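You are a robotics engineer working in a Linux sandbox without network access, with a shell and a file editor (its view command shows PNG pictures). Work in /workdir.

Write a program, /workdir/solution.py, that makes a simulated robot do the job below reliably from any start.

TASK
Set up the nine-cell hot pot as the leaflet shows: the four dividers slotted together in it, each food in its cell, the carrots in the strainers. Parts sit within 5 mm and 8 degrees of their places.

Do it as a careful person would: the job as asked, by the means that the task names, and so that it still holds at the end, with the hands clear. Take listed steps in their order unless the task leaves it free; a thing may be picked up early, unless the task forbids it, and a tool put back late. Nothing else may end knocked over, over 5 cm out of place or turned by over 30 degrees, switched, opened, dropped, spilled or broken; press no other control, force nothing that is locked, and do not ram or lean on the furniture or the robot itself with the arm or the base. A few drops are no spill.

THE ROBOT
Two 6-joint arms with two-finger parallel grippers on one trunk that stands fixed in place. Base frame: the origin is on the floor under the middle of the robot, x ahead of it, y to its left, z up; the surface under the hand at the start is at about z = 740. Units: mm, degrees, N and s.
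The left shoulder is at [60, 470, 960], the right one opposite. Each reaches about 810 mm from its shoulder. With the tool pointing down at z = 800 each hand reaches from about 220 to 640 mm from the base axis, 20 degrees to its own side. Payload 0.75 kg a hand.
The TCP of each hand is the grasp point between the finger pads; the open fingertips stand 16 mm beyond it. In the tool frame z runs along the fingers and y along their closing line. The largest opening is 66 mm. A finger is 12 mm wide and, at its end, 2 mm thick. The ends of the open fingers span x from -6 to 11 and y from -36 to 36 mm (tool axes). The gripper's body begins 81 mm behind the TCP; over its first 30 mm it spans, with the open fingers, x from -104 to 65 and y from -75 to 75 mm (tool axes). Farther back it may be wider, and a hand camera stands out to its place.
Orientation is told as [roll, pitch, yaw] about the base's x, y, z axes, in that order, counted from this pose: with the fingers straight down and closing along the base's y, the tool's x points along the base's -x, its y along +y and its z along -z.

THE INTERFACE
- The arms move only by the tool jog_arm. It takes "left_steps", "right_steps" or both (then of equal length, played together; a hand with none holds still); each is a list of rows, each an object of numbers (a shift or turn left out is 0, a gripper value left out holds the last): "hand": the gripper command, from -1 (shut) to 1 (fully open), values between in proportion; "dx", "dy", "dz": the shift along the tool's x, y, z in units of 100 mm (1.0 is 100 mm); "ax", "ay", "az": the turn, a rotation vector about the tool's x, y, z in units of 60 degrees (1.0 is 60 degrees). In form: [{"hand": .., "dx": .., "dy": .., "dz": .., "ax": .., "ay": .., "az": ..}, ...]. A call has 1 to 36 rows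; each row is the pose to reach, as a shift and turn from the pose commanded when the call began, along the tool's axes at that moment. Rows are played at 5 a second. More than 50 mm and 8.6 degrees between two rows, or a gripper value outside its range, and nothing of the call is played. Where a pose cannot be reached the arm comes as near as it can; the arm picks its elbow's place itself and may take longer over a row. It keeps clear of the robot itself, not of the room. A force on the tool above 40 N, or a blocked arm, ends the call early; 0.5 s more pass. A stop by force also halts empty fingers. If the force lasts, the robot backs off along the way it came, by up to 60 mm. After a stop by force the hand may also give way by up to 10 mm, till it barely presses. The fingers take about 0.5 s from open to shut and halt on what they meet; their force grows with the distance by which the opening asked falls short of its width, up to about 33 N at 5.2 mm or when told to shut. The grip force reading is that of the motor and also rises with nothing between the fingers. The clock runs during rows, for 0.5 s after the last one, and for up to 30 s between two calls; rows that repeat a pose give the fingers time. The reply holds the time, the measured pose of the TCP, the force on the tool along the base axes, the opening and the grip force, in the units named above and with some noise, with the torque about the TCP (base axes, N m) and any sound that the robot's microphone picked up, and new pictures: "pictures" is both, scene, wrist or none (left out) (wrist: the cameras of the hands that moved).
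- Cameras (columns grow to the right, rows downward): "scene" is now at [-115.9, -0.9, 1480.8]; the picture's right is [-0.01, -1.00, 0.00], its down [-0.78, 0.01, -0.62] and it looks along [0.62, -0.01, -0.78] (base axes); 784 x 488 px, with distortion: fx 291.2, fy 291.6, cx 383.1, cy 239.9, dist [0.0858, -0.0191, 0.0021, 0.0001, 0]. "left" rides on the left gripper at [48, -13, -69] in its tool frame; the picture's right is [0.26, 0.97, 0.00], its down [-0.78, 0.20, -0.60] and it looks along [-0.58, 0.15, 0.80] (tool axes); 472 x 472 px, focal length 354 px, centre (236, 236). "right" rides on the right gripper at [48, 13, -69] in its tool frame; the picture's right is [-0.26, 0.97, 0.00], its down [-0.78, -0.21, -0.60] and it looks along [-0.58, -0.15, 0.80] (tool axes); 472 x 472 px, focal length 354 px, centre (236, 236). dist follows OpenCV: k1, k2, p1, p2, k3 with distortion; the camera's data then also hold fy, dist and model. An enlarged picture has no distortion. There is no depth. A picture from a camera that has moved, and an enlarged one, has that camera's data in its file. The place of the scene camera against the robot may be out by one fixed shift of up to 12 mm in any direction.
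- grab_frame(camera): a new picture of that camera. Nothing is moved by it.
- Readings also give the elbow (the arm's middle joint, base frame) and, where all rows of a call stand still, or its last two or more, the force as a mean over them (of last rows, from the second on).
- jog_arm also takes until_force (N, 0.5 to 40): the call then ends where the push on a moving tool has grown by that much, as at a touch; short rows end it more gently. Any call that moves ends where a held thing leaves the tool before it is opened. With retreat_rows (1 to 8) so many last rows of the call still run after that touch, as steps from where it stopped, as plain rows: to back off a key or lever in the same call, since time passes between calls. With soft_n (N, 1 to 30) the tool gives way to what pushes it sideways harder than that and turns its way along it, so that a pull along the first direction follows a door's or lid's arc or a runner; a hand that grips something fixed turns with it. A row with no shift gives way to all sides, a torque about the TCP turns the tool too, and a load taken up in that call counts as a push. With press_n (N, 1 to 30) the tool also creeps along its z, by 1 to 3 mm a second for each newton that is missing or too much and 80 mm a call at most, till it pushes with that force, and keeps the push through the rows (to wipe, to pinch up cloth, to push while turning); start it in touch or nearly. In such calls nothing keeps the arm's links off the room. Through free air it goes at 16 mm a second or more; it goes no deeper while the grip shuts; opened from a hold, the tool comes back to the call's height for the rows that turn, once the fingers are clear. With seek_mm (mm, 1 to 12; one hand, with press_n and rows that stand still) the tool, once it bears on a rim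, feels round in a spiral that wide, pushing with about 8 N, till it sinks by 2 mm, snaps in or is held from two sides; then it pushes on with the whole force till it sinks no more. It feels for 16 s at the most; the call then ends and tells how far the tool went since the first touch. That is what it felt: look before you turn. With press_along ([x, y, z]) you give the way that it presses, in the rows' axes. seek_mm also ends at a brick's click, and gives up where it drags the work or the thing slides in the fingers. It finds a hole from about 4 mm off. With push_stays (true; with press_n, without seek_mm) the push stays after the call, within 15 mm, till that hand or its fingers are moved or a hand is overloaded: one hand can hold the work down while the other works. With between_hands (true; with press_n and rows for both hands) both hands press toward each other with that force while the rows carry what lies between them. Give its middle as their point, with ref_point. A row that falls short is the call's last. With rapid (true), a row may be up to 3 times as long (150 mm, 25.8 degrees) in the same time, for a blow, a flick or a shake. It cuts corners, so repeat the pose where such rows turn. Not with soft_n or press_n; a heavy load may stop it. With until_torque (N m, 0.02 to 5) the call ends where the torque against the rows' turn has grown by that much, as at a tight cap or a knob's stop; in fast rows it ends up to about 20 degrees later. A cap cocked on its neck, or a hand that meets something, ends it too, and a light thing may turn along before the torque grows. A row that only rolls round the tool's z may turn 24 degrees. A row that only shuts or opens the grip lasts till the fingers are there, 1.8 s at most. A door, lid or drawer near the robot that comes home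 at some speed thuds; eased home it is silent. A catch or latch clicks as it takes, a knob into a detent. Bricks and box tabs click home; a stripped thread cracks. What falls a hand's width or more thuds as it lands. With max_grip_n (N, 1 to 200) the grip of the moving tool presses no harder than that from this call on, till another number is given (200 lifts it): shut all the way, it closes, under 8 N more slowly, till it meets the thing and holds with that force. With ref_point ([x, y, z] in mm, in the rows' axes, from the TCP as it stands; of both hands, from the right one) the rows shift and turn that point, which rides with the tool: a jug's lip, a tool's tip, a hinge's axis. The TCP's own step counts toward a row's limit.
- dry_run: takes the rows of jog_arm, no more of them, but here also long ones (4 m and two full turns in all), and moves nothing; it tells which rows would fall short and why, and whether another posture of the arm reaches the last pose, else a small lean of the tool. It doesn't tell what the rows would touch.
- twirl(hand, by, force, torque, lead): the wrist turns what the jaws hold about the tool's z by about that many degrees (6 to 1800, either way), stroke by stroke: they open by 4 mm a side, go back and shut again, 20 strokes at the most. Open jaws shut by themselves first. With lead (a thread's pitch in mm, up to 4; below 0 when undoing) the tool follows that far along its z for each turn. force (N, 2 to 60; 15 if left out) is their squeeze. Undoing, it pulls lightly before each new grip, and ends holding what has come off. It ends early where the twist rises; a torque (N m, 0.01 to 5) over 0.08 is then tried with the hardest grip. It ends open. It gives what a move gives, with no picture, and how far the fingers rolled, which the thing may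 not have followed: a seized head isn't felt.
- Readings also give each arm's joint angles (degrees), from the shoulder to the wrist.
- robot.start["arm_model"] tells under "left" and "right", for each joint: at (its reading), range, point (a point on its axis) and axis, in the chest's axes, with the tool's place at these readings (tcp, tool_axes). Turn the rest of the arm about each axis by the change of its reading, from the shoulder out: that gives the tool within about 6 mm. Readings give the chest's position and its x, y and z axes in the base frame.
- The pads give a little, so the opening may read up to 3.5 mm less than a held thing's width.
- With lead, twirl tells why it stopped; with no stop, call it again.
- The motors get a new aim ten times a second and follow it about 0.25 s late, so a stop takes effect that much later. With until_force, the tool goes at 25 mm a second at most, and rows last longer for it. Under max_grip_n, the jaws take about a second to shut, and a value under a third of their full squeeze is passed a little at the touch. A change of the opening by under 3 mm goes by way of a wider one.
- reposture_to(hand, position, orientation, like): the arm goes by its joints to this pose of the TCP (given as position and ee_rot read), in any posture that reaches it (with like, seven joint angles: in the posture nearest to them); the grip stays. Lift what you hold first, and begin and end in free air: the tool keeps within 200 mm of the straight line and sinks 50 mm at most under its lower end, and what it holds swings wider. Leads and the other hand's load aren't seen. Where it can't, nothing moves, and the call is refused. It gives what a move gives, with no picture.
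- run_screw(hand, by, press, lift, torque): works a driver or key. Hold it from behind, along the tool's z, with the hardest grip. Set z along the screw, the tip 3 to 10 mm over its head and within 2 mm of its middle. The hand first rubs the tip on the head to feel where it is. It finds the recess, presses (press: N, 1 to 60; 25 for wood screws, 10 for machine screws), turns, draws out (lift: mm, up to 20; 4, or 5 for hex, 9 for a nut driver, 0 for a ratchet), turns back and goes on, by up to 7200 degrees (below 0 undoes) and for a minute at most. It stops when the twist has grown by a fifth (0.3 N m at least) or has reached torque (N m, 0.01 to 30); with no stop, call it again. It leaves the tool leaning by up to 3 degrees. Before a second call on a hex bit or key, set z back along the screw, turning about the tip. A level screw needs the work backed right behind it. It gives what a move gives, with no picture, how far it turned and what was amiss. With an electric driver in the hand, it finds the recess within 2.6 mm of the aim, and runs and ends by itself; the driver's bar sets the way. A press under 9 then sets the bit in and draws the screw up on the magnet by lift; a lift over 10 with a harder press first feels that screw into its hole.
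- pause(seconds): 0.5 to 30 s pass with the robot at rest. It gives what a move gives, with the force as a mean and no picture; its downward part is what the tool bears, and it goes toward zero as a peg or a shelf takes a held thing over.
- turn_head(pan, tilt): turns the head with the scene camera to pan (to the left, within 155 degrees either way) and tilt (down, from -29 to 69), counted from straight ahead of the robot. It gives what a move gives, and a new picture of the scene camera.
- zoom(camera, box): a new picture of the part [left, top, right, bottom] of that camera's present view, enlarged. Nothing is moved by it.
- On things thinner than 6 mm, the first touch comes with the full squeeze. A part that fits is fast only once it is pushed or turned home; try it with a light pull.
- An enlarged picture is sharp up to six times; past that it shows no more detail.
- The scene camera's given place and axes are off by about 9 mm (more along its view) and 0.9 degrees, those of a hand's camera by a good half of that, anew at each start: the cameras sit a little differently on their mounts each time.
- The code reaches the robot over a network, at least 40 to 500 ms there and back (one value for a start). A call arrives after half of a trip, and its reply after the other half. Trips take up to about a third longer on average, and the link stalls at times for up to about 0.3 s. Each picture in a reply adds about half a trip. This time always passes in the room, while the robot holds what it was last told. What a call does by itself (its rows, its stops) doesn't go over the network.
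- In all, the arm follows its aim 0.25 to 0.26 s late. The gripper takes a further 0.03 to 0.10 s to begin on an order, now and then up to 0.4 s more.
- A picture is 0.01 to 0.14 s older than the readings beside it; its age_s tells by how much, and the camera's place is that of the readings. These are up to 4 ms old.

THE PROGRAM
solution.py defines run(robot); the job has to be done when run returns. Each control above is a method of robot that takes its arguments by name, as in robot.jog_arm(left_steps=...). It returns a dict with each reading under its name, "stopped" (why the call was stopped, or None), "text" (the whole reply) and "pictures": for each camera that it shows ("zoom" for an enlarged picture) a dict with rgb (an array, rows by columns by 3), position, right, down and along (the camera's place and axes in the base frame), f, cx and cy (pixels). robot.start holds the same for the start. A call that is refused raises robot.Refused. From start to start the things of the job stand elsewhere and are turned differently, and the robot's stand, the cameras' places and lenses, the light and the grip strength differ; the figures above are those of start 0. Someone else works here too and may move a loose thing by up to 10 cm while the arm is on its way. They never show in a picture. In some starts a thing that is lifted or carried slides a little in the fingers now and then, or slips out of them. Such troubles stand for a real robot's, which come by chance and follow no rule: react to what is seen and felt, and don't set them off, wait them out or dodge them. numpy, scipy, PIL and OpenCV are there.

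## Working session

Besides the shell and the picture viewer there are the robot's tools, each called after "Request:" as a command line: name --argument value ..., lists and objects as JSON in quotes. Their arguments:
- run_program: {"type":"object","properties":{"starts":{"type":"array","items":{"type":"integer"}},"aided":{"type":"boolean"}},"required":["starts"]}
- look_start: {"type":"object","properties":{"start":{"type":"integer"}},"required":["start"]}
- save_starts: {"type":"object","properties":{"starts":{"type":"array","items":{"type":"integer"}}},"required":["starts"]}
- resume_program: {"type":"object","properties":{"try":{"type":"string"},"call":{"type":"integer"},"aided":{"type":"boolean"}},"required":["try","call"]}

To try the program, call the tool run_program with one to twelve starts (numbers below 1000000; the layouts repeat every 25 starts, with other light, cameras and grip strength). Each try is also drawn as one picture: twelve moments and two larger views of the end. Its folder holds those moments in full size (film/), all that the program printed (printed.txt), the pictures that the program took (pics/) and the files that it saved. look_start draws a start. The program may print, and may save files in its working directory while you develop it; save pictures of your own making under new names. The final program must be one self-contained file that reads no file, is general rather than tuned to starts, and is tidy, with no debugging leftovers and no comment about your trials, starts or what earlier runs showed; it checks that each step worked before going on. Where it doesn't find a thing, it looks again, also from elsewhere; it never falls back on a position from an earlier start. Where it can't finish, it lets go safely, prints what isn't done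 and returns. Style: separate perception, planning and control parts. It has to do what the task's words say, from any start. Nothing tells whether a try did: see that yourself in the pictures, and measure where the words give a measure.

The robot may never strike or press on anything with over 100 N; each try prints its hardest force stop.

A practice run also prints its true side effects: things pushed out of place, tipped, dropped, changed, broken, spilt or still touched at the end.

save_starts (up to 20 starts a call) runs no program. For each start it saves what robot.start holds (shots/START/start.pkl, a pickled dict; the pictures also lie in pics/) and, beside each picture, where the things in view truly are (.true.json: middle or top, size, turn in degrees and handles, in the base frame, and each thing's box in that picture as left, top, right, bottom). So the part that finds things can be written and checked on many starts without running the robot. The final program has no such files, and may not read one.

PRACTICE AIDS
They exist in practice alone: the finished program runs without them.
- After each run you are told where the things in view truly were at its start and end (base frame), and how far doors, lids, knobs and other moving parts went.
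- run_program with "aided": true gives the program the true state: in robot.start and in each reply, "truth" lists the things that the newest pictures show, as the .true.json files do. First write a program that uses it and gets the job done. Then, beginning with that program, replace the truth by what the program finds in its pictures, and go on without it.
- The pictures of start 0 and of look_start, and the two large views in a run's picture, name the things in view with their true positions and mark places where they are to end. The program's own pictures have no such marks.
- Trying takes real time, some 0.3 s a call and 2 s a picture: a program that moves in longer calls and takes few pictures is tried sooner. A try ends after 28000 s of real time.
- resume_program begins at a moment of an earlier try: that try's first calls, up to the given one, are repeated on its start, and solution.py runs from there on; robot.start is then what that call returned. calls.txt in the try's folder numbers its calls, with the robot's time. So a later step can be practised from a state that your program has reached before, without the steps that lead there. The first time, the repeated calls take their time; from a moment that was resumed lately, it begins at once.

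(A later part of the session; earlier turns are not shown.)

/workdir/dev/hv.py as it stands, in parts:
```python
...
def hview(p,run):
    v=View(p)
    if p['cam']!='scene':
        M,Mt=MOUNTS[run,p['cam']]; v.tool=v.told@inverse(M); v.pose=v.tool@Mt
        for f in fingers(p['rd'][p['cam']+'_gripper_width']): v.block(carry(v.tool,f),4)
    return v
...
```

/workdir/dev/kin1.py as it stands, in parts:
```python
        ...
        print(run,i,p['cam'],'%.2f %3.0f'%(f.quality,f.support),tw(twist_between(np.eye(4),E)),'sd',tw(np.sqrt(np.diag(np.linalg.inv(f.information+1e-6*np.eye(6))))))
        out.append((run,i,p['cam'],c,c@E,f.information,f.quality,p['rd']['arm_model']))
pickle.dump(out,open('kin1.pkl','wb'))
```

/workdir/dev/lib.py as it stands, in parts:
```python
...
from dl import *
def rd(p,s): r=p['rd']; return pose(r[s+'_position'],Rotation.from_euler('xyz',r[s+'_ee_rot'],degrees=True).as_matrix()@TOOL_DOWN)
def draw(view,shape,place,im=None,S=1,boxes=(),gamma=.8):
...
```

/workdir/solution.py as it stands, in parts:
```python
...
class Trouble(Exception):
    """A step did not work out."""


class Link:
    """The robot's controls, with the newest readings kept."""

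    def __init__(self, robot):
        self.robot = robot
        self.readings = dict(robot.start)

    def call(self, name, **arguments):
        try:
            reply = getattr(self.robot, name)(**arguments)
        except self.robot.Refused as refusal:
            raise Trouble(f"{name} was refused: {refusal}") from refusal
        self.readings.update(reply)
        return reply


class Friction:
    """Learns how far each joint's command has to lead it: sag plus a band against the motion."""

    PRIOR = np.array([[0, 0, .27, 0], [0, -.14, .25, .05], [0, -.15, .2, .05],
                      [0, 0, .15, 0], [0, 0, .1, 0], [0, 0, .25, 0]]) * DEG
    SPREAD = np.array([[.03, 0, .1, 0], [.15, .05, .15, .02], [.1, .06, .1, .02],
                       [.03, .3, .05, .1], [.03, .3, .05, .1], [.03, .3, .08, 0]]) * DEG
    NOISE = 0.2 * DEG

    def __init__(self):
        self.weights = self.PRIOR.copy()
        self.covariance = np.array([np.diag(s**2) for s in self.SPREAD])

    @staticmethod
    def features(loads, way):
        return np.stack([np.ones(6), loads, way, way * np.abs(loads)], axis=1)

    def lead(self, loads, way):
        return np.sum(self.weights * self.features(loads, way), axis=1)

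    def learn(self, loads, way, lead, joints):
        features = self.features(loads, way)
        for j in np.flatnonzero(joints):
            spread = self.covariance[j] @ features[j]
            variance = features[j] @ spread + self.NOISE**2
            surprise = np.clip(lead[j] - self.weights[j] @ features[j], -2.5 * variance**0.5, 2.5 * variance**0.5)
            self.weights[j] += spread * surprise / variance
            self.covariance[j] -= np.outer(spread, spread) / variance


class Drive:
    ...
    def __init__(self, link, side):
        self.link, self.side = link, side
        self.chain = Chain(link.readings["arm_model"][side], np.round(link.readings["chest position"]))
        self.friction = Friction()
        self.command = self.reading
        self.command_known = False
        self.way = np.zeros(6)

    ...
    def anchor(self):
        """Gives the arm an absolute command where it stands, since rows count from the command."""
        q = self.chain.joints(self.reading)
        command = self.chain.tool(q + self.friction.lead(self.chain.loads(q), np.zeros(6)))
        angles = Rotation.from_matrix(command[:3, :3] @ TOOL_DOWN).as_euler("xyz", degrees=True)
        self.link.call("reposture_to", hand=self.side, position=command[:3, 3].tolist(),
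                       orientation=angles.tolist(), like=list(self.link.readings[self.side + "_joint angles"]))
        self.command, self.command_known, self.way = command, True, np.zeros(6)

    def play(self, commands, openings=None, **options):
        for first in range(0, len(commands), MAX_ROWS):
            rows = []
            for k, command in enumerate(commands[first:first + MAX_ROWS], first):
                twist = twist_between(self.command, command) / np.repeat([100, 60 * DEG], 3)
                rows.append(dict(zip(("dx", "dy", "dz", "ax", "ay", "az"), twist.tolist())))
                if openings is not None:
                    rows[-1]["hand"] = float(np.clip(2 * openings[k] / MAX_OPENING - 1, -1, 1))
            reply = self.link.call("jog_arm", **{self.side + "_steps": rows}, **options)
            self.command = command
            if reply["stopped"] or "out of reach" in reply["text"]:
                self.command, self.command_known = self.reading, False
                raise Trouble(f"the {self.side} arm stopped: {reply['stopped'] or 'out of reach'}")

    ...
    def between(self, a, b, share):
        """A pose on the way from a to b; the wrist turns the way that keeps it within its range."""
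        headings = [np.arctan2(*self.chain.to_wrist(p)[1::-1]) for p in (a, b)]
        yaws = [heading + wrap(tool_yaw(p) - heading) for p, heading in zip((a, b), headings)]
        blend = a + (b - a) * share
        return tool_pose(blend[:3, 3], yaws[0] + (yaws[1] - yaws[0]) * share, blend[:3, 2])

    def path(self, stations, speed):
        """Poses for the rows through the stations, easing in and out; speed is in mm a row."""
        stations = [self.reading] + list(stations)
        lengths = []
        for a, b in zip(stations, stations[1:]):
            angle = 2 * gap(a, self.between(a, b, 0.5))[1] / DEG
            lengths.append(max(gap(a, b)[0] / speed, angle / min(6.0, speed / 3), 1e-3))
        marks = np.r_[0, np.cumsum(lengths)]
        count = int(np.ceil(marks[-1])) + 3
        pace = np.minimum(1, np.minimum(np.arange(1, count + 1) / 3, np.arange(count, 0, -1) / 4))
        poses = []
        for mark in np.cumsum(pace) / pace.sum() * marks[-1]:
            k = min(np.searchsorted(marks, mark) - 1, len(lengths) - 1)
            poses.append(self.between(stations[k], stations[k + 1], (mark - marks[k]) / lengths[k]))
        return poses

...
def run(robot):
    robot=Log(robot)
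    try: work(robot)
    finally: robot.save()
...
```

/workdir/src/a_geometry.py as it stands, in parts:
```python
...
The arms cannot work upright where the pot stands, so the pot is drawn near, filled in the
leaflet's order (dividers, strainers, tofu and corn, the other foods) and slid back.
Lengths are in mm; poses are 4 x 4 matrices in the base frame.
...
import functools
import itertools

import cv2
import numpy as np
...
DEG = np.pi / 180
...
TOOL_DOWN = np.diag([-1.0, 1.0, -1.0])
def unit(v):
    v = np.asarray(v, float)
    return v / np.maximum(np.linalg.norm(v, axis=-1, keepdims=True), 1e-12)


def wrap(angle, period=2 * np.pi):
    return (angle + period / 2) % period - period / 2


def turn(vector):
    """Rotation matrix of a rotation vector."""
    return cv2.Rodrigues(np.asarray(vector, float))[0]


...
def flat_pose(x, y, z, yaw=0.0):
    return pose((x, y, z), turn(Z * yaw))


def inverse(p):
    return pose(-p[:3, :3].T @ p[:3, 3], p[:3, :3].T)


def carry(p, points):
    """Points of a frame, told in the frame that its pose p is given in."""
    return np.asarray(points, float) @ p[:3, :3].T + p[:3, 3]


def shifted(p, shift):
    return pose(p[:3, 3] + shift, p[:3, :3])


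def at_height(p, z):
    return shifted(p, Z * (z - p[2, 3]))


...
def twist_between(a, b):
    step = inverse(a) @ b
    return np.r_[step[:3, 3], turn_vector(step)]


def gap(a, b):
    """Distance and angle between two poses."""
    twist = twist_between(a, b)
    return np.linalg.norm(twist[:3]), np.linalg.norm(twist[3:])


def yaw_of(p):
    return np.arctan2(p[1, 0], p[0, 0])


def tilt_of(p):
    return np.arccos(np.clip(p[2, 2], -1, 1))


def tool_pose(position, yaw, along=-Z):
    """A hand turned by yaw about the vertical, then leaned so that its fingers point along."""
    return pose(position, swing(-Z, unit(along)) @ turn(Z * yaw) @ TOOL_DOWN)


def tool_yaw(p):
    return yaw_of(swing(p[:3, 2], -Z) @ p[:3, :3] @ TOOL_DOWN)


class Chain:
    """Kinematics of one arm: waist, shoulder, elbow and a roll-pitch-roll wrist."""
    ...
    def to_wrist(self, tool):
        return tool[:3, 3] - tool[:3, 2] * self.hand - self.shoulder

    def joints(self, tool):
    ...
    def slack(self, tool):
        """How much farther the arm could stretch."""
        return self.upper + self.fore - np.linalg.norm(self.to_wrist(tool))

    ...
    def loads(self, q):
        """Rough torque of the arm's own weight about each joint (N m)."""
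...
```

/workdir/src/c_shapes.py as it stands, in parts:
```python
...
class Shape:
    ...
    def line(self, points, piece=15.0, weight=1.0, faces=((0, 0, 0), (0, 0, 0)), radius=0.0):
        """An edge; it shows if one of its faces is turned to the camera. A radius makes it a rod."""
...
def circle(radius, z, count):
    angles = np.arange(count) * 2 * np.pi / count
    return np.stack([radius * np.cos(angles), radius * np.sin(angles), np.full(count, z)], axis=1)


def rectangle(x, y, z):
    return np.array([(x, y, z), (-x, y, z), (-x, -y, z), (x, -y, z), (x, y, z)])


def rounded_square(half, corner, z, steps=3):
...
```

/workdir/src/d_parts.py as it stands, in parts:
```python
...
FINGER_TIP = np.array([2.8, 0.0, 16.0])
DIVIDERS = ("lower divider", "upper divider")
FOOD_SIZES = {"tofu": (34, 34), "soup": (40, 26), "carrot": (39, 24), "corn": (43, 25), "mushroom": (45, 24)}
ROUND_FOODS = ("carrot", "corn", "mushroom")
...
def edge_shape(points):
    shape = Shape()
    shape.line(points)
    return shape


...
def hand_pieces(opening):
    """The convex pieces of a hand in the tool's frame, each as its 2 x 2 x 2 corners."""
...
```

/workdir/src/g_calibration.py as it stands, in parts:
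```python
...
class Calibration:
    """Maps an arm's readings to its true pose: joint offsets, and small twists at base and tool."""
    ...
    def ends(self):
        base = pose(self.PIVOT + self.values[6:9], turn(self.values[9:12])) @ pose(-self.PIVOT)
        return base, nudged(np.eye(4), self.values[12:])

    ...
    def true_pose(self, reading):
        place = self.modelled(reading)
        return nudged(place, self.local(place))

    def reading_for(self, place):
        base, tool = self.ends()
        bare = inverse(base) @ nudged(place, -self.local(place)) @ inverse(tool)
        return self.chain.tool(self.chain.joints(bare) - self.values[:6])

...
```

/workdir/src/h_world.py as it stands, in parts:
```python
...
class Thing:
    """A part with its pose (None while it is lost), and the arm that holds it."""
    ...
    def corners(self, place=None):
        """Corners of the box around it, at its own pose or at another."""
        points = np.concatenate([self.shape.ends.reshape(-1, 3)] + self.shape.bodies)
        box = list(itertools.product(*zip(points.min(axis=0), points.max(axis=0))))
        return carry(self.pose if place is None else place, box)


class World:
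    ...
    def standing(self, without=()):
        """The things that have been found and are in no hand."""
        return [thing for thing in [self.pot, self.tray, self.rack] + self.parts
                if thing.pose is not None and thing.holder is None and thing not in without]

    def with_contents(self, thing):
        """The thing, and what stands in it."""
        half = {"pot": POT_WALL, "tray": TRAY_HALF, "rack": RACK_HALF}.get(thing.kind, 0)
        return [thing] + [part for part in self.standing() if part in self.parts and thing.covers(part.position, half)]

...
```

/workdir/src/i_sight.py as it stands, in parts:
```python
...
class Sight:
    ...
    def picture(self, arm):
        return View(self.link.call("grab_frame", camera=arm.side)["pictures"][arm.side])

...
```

```bash
cd /workdir && cat > src/k_plan.py <<'E'


# ======================================================================================
# Planning: the leaflet's layout
# ======================================================================================


class Seat:
    """Where a part belongs, in cells from the pot's middle: ahead, and to the left."""

    def __init__(self, kind, ahead, left, yaw=0):
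        self.kind, self.name = kind, f"the {kind} at cell ({ahead:+g}, {left:+g})"
        height = POT_FLOOR + DIVIDER_HEIGHT / 2 * (kind in DIVIDERS) + CUP_FLOOR * (kind == "carrot")
        self.in_pot = flat_pose(ahead * CELL, left * CELL, height, yaw * DEG)

    def place(self, world):
        return world.pot.pose @ self.in_pot

    def occupant(self, world):
        middle = self.place(world)[:3, 3]
        return next((thing for thing in world.standing()
                     if thing.kind == self.kind and np.linalg.norm(thing.position - middle) < 30), None)

    def misfit(self, world):
        """How far its part is off, as a share of what the task allows."""
        thing = self.occupant(world)
        if thing is None:
            return np.inf
        distance, angle = min((gap(thing.pose, place) for place in alike(self.kind, self.place(world))), key=lambda g: g[1])
        return max(distance / 5, (tilt_of(thing.pose) if self.kind in ROUND_FOODS else angle) / (8 * DEG))


SEATS = [Seat("lower divider", 0.5, 0, 90), Seat("lower divider", -0.5, 0, 90),
         Seat("upper divider", 0, -0.5), Seat("upper divider", 0, 0.5),
         Seat("strainer", 0, 1, 90), Seat("strainer", 0, -1, -90),
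         Seat("tofu", 1, 0), Seat("tofu", -1, 0), Seat("corn", 1, 1), Seat("corn", -1, -1),
         Seat("soup", 0, 0), Seat("carrot", 0, 1), Seat("carrot", 0, -1),
         Seat("mushroom", -1, 1), Seat("mushroom", 1, -1)]


def alike(kind, place):
    """The poses in which a part looks the same as in this one."""
    count = 1 if kind == "strainer" else 2 if kind in DIVIDERS else 4
    return [place @ flat_pose(0, 0, 0, 2 * np.pi * k / count) for k in range(count)]


# ======================================================================================
# Planning: keeping clear
# ======================================================================================

TRUNK_FRONT, TRUNK_TOP = 195.0, 838.0


class Prism(typing.NamedTuple):
    """An upright block with rounded corners in a part's frame; hollow if it has a wall."""
    half: tuple
    top: float
    corner: float = 0.0
    at: tuple = (0.0, 0.0)
    wall: float = np.inf

    def distance(self, points):
        """Seen from above."""
        beyond = np.abs(points[:, :2] - self.at) - self.half + self.corner
        outside = np.hypot(*np.maximum(beyond, 0).T) + np.minimum(beyond.max(axis=1), 0) - self.corner
        return np.maximum(outside, -outside - self.wall)


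PRISMS = {
    "pot": [Prism((119, 119), POT_RIM, 13, wall=4.8), Prism((119, 119), POT_FLOOR, 13),
            *(Prism((39, 12), 59, at=(0, y)) for y in (-131, 131)),
            *(Prism((6, 4), 55, at=(x, y)) for x in (-CELL / 2, CELL / 2) for y in (-110, 110))],
    "tray": [Prism((TRAY_HALF,) * 2, TRAY_RIM, 13, wall=4), Prism((TRAY_HALF,) * 2, TRAY_FLOOR, 13)],
    "rack": [Prism(tuple(RACK_HALF), 29)],
    "strainer": [Prism((CUP_RADIUS,) * 2, CUP_HEIGHT, CUP_RADIUS, wall=1.0), Prism((6, 7), 100, 2, (STRAINER_GRIP[0], 0))],
    **{kind: [Prism((DIVIDER_LENGTH / 2, 1), DIVIDER_HEIGHT / 2)] for kind in DIVIDERS},
    **{kind: [Prism((width / 2,) * 2, height, width / 2 if kind in ROUND_FOODS else 2)]
       for kind, (width, height) in FOOD_SIZES.items()}}


def skin(corners, spacing):
    """Points on the faces of a piece that is given by its 2 x 2 x 2 corners."""
    counts = [int(np.linalg.norm(np.diff(corners, axis=k), axis=-1).max() / spacing) + 2 for k in range(3)]
    grid = np.einsum("ai,bj,ck,ijkx->abcx", *(np.linspace((1, 0), (0, 1), count) for count in counts), corners)
    outside = np.ones(counts, bool)
    outside[1:-1, 1:-1, 1:-1] = False
    return grid[outside]


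@functools.cache
def hand_points(opening):
    return np.concatenate([skin(piece, 2.5 if piece[..., 2].max() > 0 else 9) for piece in hand_pieces(opening)])


@functools.cache
def part_points(kind):
    if SHAPES[kind].bodies:
        return np.concatenate(SHAPES[kind].bodies)
    return skin(Thing(kind).corners(np.eye(4)).reshape(2, 2, 2, 3), 5)


def rise_needed(points, things, margin):
    """How far the points must rise to be above all that is under them or beside them within the margin."""
    rise = np.max(np.where(points[:, 0] < TRUNK_FRONT, TRUNK_TOP, TABLE) - points[:, 2])
    points = points[points[:, 2] < TABLE + 110 - rise]
    for thing in things:
        local = carry(inverse(thing.pose), points)
        for prism in PRISMS[thing.kind]:
            low = local[local[:, 2] < prism.top - rise]
            rise = np.max(prism.top - low[prism.distance(low) < margin, 2], initial=rise)
    return rise


def route(world, arm, goal, opening, clearance=14.0):
    """Stations that take a hand and what it holds up, over everything, and down to the goal."""
    start = arm.pose
    points = hand_points(round(max(opening, arm.opening)))[::3]
    if arm.held:
        points = np.r_[points, carry(arm.grip, part_points(arm.held.kind))]
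    low = min(start[2, 3], goal[2, 3])
    count = int(gap(start, goal)[0] / 15 + 2 * gap(start, arm.between(start, goal, 0.5))[1] / (8 * DEG)) + 2
    swept = [carry(at_height(arm.between(start, goal, share), low), points) for share in np.linspace(0, 1, count)]
    level = low + rise_needed(np.concatenate(swept), world.standing(), clearance) + clearance
    return [at_height(end, max(level, end[2, 3])) for end in (start, goal)] + [goal]


def viewpoint(arm, point, yaw, height):
    """A pose at that height from which the hand's camera looks at the point, leaning no more than it must."""
    outward = unit((point - arm.chain.shoulder) * (1, 1, 0))
    for lean in np.arange(0, 45, 5) * DEG:
        tool = tool_pose((0, 0, height), np.arctan2(outward[1], outward[0]) + yaw, outward * np.tan(lean) - Z)
        eye, along = (tool @ arm.mount)[:3, 3], (tool @ arm.mount)[:3, 2]
        tool = shifted(tool, (point - eye - along * min((point[2] - eye[2]) / along[2], 300)) * (1, 1, 0))
        if arm.reaches(tool) and tool[0, 3] > TRUNK_FRONT + 30:
            return tool
    return None


# ======================================================================================
# Planning: grasps and moves
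# ======================================================================================

FINGER_GAP, RELEASE_GAP = 8.0, 1.5


class Grasp(typing.NamedTuple):
    """The tool's pose in the frame of the thing, and the thing's width between the fingers."""
    tool: np.ndarray
    width: float
    cost: float

    @property
    def opening(self):
        return max(self.width + 2 * FINGER_GAP, 24)


class Move(typing.NamedTuple):
    cost: float
    arm: object
    thing: Thing
    grasp: Grasp
    goal: np.ndarray


def pinches(point, depth, widths, leans):
    """Grasps with the fingertips depth beyond a point; widths maps yaw to width. They lean about the closing line."""
    pad = FINGER_TIP - Z * depth
    return sorted((Grasp(tool_pose(point, yaw * DEG) @ pose(rotation=turn(Y * lean * DEG)) @ pose(-pad), width, (lean / 12) ** 2)
                   for yaw, width in widths.items() for lean in leans), key=lambda grasp: grasp.cost)


@functools.cache
def grasps(kind):
    if kind in DIVIDERS:
        return pinches(Z * (DIVIDER_HEIGHT / 2 - 9), 9, {0: 2, 180: 2}, range(-40, 41, 5))
    if kind == "strainer":
        return pinches(STRAINER_GRIP + Z * 2, 10, {0: 14, 90: 12, 180: 14, 270: 12}, range(-70, 71, 5))
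    width, height = FOOD_SIZES[kind]
    yaws = range(0, 360, 45 if kind in ROUND_FOODS else 90)
    return pinches(Z * (10 if kind == "mushroom" else height - 6), 4, dict.fromkeys(yaws, width), range(-35, 36, 5))


def can_take(arm, grasp, place, things):
    tool = place @ grasp.tool
    return (arm.reaches(tool) and arm.reaches(shifted(tool, Z * 90), 6)
            and rise_needed(carry(tool, hand_points(grasp.opening)), things, 3) < -2)


def release_height(tool, width, things):
    """How far short of its place a thing must be let go, for the fingers to have room."""
    return max(0.0, rise_needed(carry(tool, hand_points(width + 2 * RELEASE_GAP)), things, 1) + 0.5)


def placings(arms, thing, goals, things):
    """The ways to set the thing down at one of the goals, best first, however it is picked up."""
    moves = []
    for arm, goal, grasp in itertools.product(arms, goals, grasps(thing.kind)):
        tool = goal @ grasp.tool
        if arm.reaches(tool) and arm.reaches(shifted(tool, Z * 90), 6):
            drop = release_height(tool, grasp.width, things)
            if drop < (32 if thing.kind in FOOD_SIZES else 1):
                moves.append(Move(grasp.cost + drop + arm.strain(tool), arm, thing, grasp, goal))
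    return sorted(moves, key=lambda move: move.cost)


def direct_move(thing, ways, things):
    """The best of the ways to set it down whose grasp can be had where the thing stands."""
    best = None
    for way in ways:
        for k, place in enumerate(alike(thing.kind, thing.pose)):
            cost = way.cost + way.arm.strain(place @ way.grasp.tool) + 3 * (k > 0 and thing.kind in FOOD_SIZES)
            if (best is None or cost < best.cost) and can_take(way.arm, way.grasp, place, things):
                own = inverse(thing.pose) @ place
                best = Move(cost, way.arm, thing, way.grasp._replace(tool=own @ way.grasp.tool), way.goal @ inverse(own))
    return best


def free_spots(world, thing):
    """Places on the bare table, in the scene camera's view, where a part can be set down for a while."""
    things = world.standing([thing])
    disc = np.concatenate([circle(radius, TABLE + 1, 16) for radius in (15, 35)])
    return [(x, y) for x in range(275, 640, 40) for y in range(-320, 380, 40)
            if rise_needed(disc + (x, y, 0), things, 25) < 0]


def detour(world, arms, thing, ways):
    """The first of two moves, for a part that has to be set down and taken anew on its way."""
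    things = world.standing([thing])
    takes = [take for arm in arms for take in itertools.islice(
        ((arm, grasp) for grasp in grasps(thing.kind) if can_take(arm, grasp, thing.pose, things + [thing])), 2)]
    options = []
    for (x, y), (arm, grasp), yaw in itertools.product(free_spots(world, thing), takes, range(0, 360, 30)):
        spot = flat_pose(x, y, TABLE, yaw_of(thing.pose) + yaw * DEG)
        if arm.chain.slack(spot @ grasp.tool) > 20:
            length = np.linalg.norm(spot[:3, 3] - thing.position) + gap(spot, ways[0].goal)[0]
            cost = grasp.cost + arm.strain(spot @ grasp.tool) + length / 200 + gap(spot, thing.pose)[1]
            options += [(Move(cost + way.cost + way.arm.strain(spot @ way.grasp.tool), arm, thing, grasp, spot), way)
                        for way in ways[:6] if way.arm.chain.slack(spot @ way.grasp.tool) > 20]
    for move, way in sorted(options, key=lambda option: option[0].cost):
        if all(can_take(step.arm, step.grasp, move.goal, things) for step in (move, way)):
            return move
    return None


def plan_move(world, arms, seat):
    """The next move toward filling a seat, or None if there is none."""
    seated = [other.occupant(world) for other in SEATS]
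    candidates = [thing for thing in world.standing() if thing.kind == seat.kind and thing not in seated]
    candidates = [seat.occupant(world)] if seat.occupant(world) else candidates
    if not candidates:
        return None
    ways = placings(arms, candidates[0], [seat.place(world)], world.standing([seat.occupant(world)]))
    moves = [direct_move(thing, ways, world.standing()) for thing in candidates]
    if ways and not any(moves) and seat.kind not in DIVIDERS:
        moves = [detour(world, arms, thing, [way for way in ways if way.arm is arm])
                 for thing in candidates for arm in {way.arm.side: way.arm for way in ways}.values()]
    return min(filter(None, moves), key=lambda move: move.cost, default=None)


# ======================================================================================
# Planning: sliding the pot
# ======================================================================================

WORKPLACE = flat_pose(328, -5, TABLE)
POT_OUTLINE = np.concatenate([edge_shape(points).ends[:, 0] for points in (rounded_square(119, 13, 1), rectangle(39, 143, 48))])


def slid(a, b, share):
    return flat_pose(*(a + (b - a) * share)[:3, 3], yaw_of(a) + wrap(yaw_of(b) - yaw_of(a)) * share)


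def pot_grasp(arm, places, things):
    """A pinch of the wall on the arm's own side that serves at all these places of the pot."""
    point = np.array([-74, np.sign(arm.chain.shoulder[1]) * POT_WALL, POT_RIM - 10])
    for grasp in pinches(point, 10, {0: 3}, range(-45, 46, 5)):
        if all(can_take(arm, grasp, place, things) for place in places):
            return grasp
    return None


def plan_slide(world, arms, wanted):
    """The place nearest to the wanted one to which the pot slides freely, and each arm's grasp for that."""
    pot = world.pot
    things = world.standing(world.with_contents(pot))
    options = itertools.product(range(-60, 101, 20), range(-100, 101, 5), (14, 9, 5, 2))
    for x, y, margin in sorted(options, key=lambda o: np.hypot(o[0], o[1]) + 300 / o[2]):
        goal = shifted(wanted, (x, y, 0))
        swept = np.concatenate([carry(slid(pot.pose, goal, share), POT_OUTLINE) for share in np.linspace(0.1, 1, 28)])
        if goal[0, 3] >= WORKPLACE[0, 3] and rise_needed(swept, things, margin) < 0:
            holds = [pot_grasp(arm, (pot.pose, goal), things) for arm in arms]
            if all(holds):
                return goal, holds
    return None, None
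E
python - <<'E'
import re
p='/workdir/src/a_geometry.py'; s=open(p).read()
s=s.replace("import itertools\n","import itertools\nimport typing\n"); open(p,'w').write(s)
E
cat > src/m_control.py <<'E'


# ======================================================================================
# Control: moving soft arms with friction
# ======================================================================================

MAX_OPENING = 66.0
MAX_ROWS = 36


class Trouble(Exception):
    """A step did not work out."""


class Link:
    """The robot's controls, with the newest readings kept."""

    def __init__(self, robot):
        self.robot = robot
        self.readings = dict(robot.start)
        self.moves = 0

    def call(self, name, **arguments):
        try:
            reply = getattr(self.robot, name)(**arguments)
        except self.robot.Refused as refusal:
            raise Trouble(f"{name} was refused: {refusal}") from refusal
        self.readings.update(reply)
        self.moves += name not in ("zoom", "grab_frame")
        return reply

    def play(self, tracks, opening=None, **options):
        """Plays a list of commanded poses for each drive, all together."""
        fingers = {} if opening is None else {"hand": float(np.clip(2 * opening / MAX_OPENING - 1, -1, 1))}
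        for first in range(0, max(map(len, tracks.values())), MAX_ROWS):
            parts = {drive: track[first:first + MAX_ROWS] for drive, track in tracks.items()}
            steps = {drive.side + "_steps": [drive.row(command) | fingers for command in part] for drive, part in parts.items()}
            reply = self.call("jog_arm", **steps, **options)
            stopped = reply["stopped"] or "out of reach" * ("out of reach" in reply["text"])
            for drive, part in parts.items():
                drive.command = drive.reading if stopped else part[-1]
                drive.command_known &= not stopped
            if stopped:
                raise Trouble(f"the move was stopped: {stopped}")


class Friction:
    """Learns how far each joint's command has to lead it: sag plus a band against the motion."""

    PRIOR = np.array([[0, 0, .29, 0], [-.05, -.14, .24, .055], [0, -.15, .25, .055],
                      [0, 0, .16, 0], [0, 0, .09, 0], [0, 0, .33, 0]]) * DEG
    SPREAD = np.array([[.03, 0, .1, 0], [.15, .05, .15, .02], [.1, .06, .1, .02],
                       [.03, .3, .05, .1], [.03, .3, .05, .1], [.03, .3, .08, 0]]) * DEG
    NOISE = 0.2 * DEG

    def __init__(self):
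        self.weights = self.PRIOR.copy()
        self.covariance = np.array([np.diag(s**2) for s in self.SPREAD])

    @staticmethod
    def features(loads, way):
        return np.stack([np.ones(6), loads, way, way * np.abs(loads)], axis=1)

    def lead(self, loads, way):
        return np.sum(self.weights * self.features(loads, way), axis=1)

    def learn(self, loads, way, lead, joints):
        features = self.features(loads, way)
        for j in np.flatnonzero(joints):
            spread = self.covariance[j] @ features[j]
            variance = features[j] @ spread + self.NOISE**2
            surprise = np.clip(lead[j] - self.weights[j] @ features[j], -2.5 * variance**0.5, 2.5 * variance**0.5)
            self.weights[j] += spread * surprise / variance
            self.covariance[j] -= np.outer(spread, spread) / variance


class Drive:
    """Works out the commands that make one arm's readings follow a path."""

    def __init__(self, link, side):
        self.link, self.side = link, side
        self.chain = Chain(link.readings["arm_model"][side], np.round(link.readings["chest position"]))
        self.friction = Friction()
        self.command = self.reading
        self.command_known = False
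        self.way, self.run = np.zeros(6), np.zeros(6)

    @property
    def reading(self):
        angles = self.link.readings[self.side + "_ee_rot"]
        rotation = Rotation.from_euler("xyz", angles, degrees=True).as_matrix() @ TOOL_DOWN
        return pose(self.link.readings[self.side + "_position"], rotation)

    @property
    def opening(self):
        return self.link.readings[self.side + "_gripper_width"]

    def anchor(self):
        """Gives the arm an absolute command where it stands, since rows count from the command."""
        q = self.chain.joints(self.reading)
        command = self.chain.tool(q + self.friction.lead(self.chain.loads(q), np.zeros(6)))
        angles = Rotation.from_matrix(command[:3, :3] @ TOOL_DOWN).as_euler("xyz", degrees=True)
        self.link.call("reposture_to", hand=self.side, position=command[:3, 3].tolist(),
                       orientation=angles.tolist(), like=list(self.link.readings[self.side + "_joint angles"]))
        self.command, self.command_known, self.way = command, True, np.zeros(6)

    def row(self, command):
        twist = twist_between(self.command, command) / np.repeat([100, 60 * DEG], 3)
        return dict(zip(("dx", "dy", "dz", "ax", "ay", "az"), twist.tolist()))

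    def between(self, a, b, share):
        """A pose on the way from a to b; the wrist turns the way that keeps it within its range."""
        headings = [np.arctan2(*self.chain.to_wrist(p)[1::-1]) for p in (a, b)]
        yaws = [heading + wrap(tool_yaw(p) - heading) for p, heading in zip((a, b), headings)]
        blend = a + (b - a) * share
        return tool_pose(blend[:3, 3], yaws[0] + (yaws[1] - yaws[0]) * share, blend[:3, 2])

    def path(self, stations, speed):
        """Poses for the rows through the stations, easing in and out; speed is in mm a row."""
        stations = [self.reading] + list(stations)
        lengths = []
        for a, b in zip(stations, stations[1:]):
            angle = 2 * gap(a, self.between(a, b, 0.5))[1] / DEG
            lengths.append(max(gap(a, b)[0] / speed, angle / min(6.0, speed / 3), 1e-3))
        marks = np.r_[0, np.cumsum(lengths)]
        poses = []
        for mark in eased(int(np.ceil(marks[-1])) + 3) * marks[-1]:
            k = min(np.searchsorted(marks, mark) - 1, len(lengths) - 1)
            poses.append(self.between(stations[k], stations[k + 1], (mark - marks[k]) / lengths[k]))
        return poses

    def commands(self, poses):
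        """Leads each joint by its sag and friction, so that the readings pass through the poses."""
        track = np.array([self.chain.joints(p) for p in [self.reading] + poses])
        extra = self.chain.joints(self.command) - track[0] - self.friction.lead(self.chain.loads(track[0]), self.way)
        self.run = np.zeros(6)
        commands = []
        for k, q in enumerate(track):
            ahead = track[min(k + 3, len(track) - 1)] - q
            flips = (np.abs(ahead) > 0.05 * DEG) & (np.sign(ahead) != self.way)
            self.way[flips], self.run[flips] = np.sign(ahead[flips]), 0
            step = np.abs(q - track[max(k - 1, 0)])
            self.run += step
            if self.command_known:
                extra = np.where(flips, 0, extra * np.exp(-step / (1.5 * DEG)))
            commands.append(self.chain.tool(q + extra + self.friction.lead(self.chain.loads(q), self.way)))
        return commands

    def learn_friction(self):
        if self.command_known:
            q = self.chain.joints(self.reading)
            self.friction.learn(self.chain.loads(q), self.way, self.chain.joints(self.command) - q, self.run > 1.2 * DEG)


def eased(count):
    """Shares of a way for so many rows, slow at both ends."""
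    pace = np.minimum(1, np.minimum(np.arange(1, count + 1) / 3, np.arange(count, 0, -1) / 4))
    return np.cumsum(pace) / pace.sum()


class Arm(Drive):
    """A drive that is told true poses, with its camera's mount and what its hand holds."""

    def __init__(self, link, side):
        super().__init__(link, side)
        self.calibration = Calibration(self.chain)
        self.mount = self.held = self.grip = None
        outward = np.sign(self.chain.shoulder[1])
        self.rest = tool_pose((300, 480 * outward, 1000), -30 * DEG * outward)

    @property
    def pose(self):
        return self.calibration.true_pose(self.reading)

    @property
    def held_pose(self):
        return self.pose @ self.grip

    def reaches(self, place, slack=12.0):
        return self.chain.slack(place) > -40 and self.chain.reaches(self.calibration.reading_for(place), slack)

    def strain(self, place):
        """A cost for poses near the end of the arm's reach or of its wrist's roll."""
        return (self.chain.joints(place)[5] / (100 * DEG)) ** 2 + (max(0.0, 40 - self.chain.slack(place)) / 25) ** 2

    def go(self, stations, speed=25.0, opening=None, free=True):
        """Moves through true poses; free tells that it touches nothing at the end."""
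        poses = self.path([self.calibration.reading_for(station) for station in stations], speed)
        self.link.play({self: self.commands(poses)}, opening)
        if free:
            self.learn_friction()
        note("go", self.side, stations[-1], "off", self.pose[:3, 3] - stations[-1][:3, 3], gap(self.pose, stations[-1])[1] / DEG)

    def settle(self, goal, distance=1.0, tries=4):
        for _ in range(tries):
            off, turned = gap(self.pose, goal)
            if off < distance and turned < 0.6 * DEG * distance:
                return
            self.go([goal], 4.0)

    def set_fingers(self, opening, rows=3, **options):
        self.link.play({self: [self.command] * rows}, opening, **options)
E
```

```text
(no output)
```

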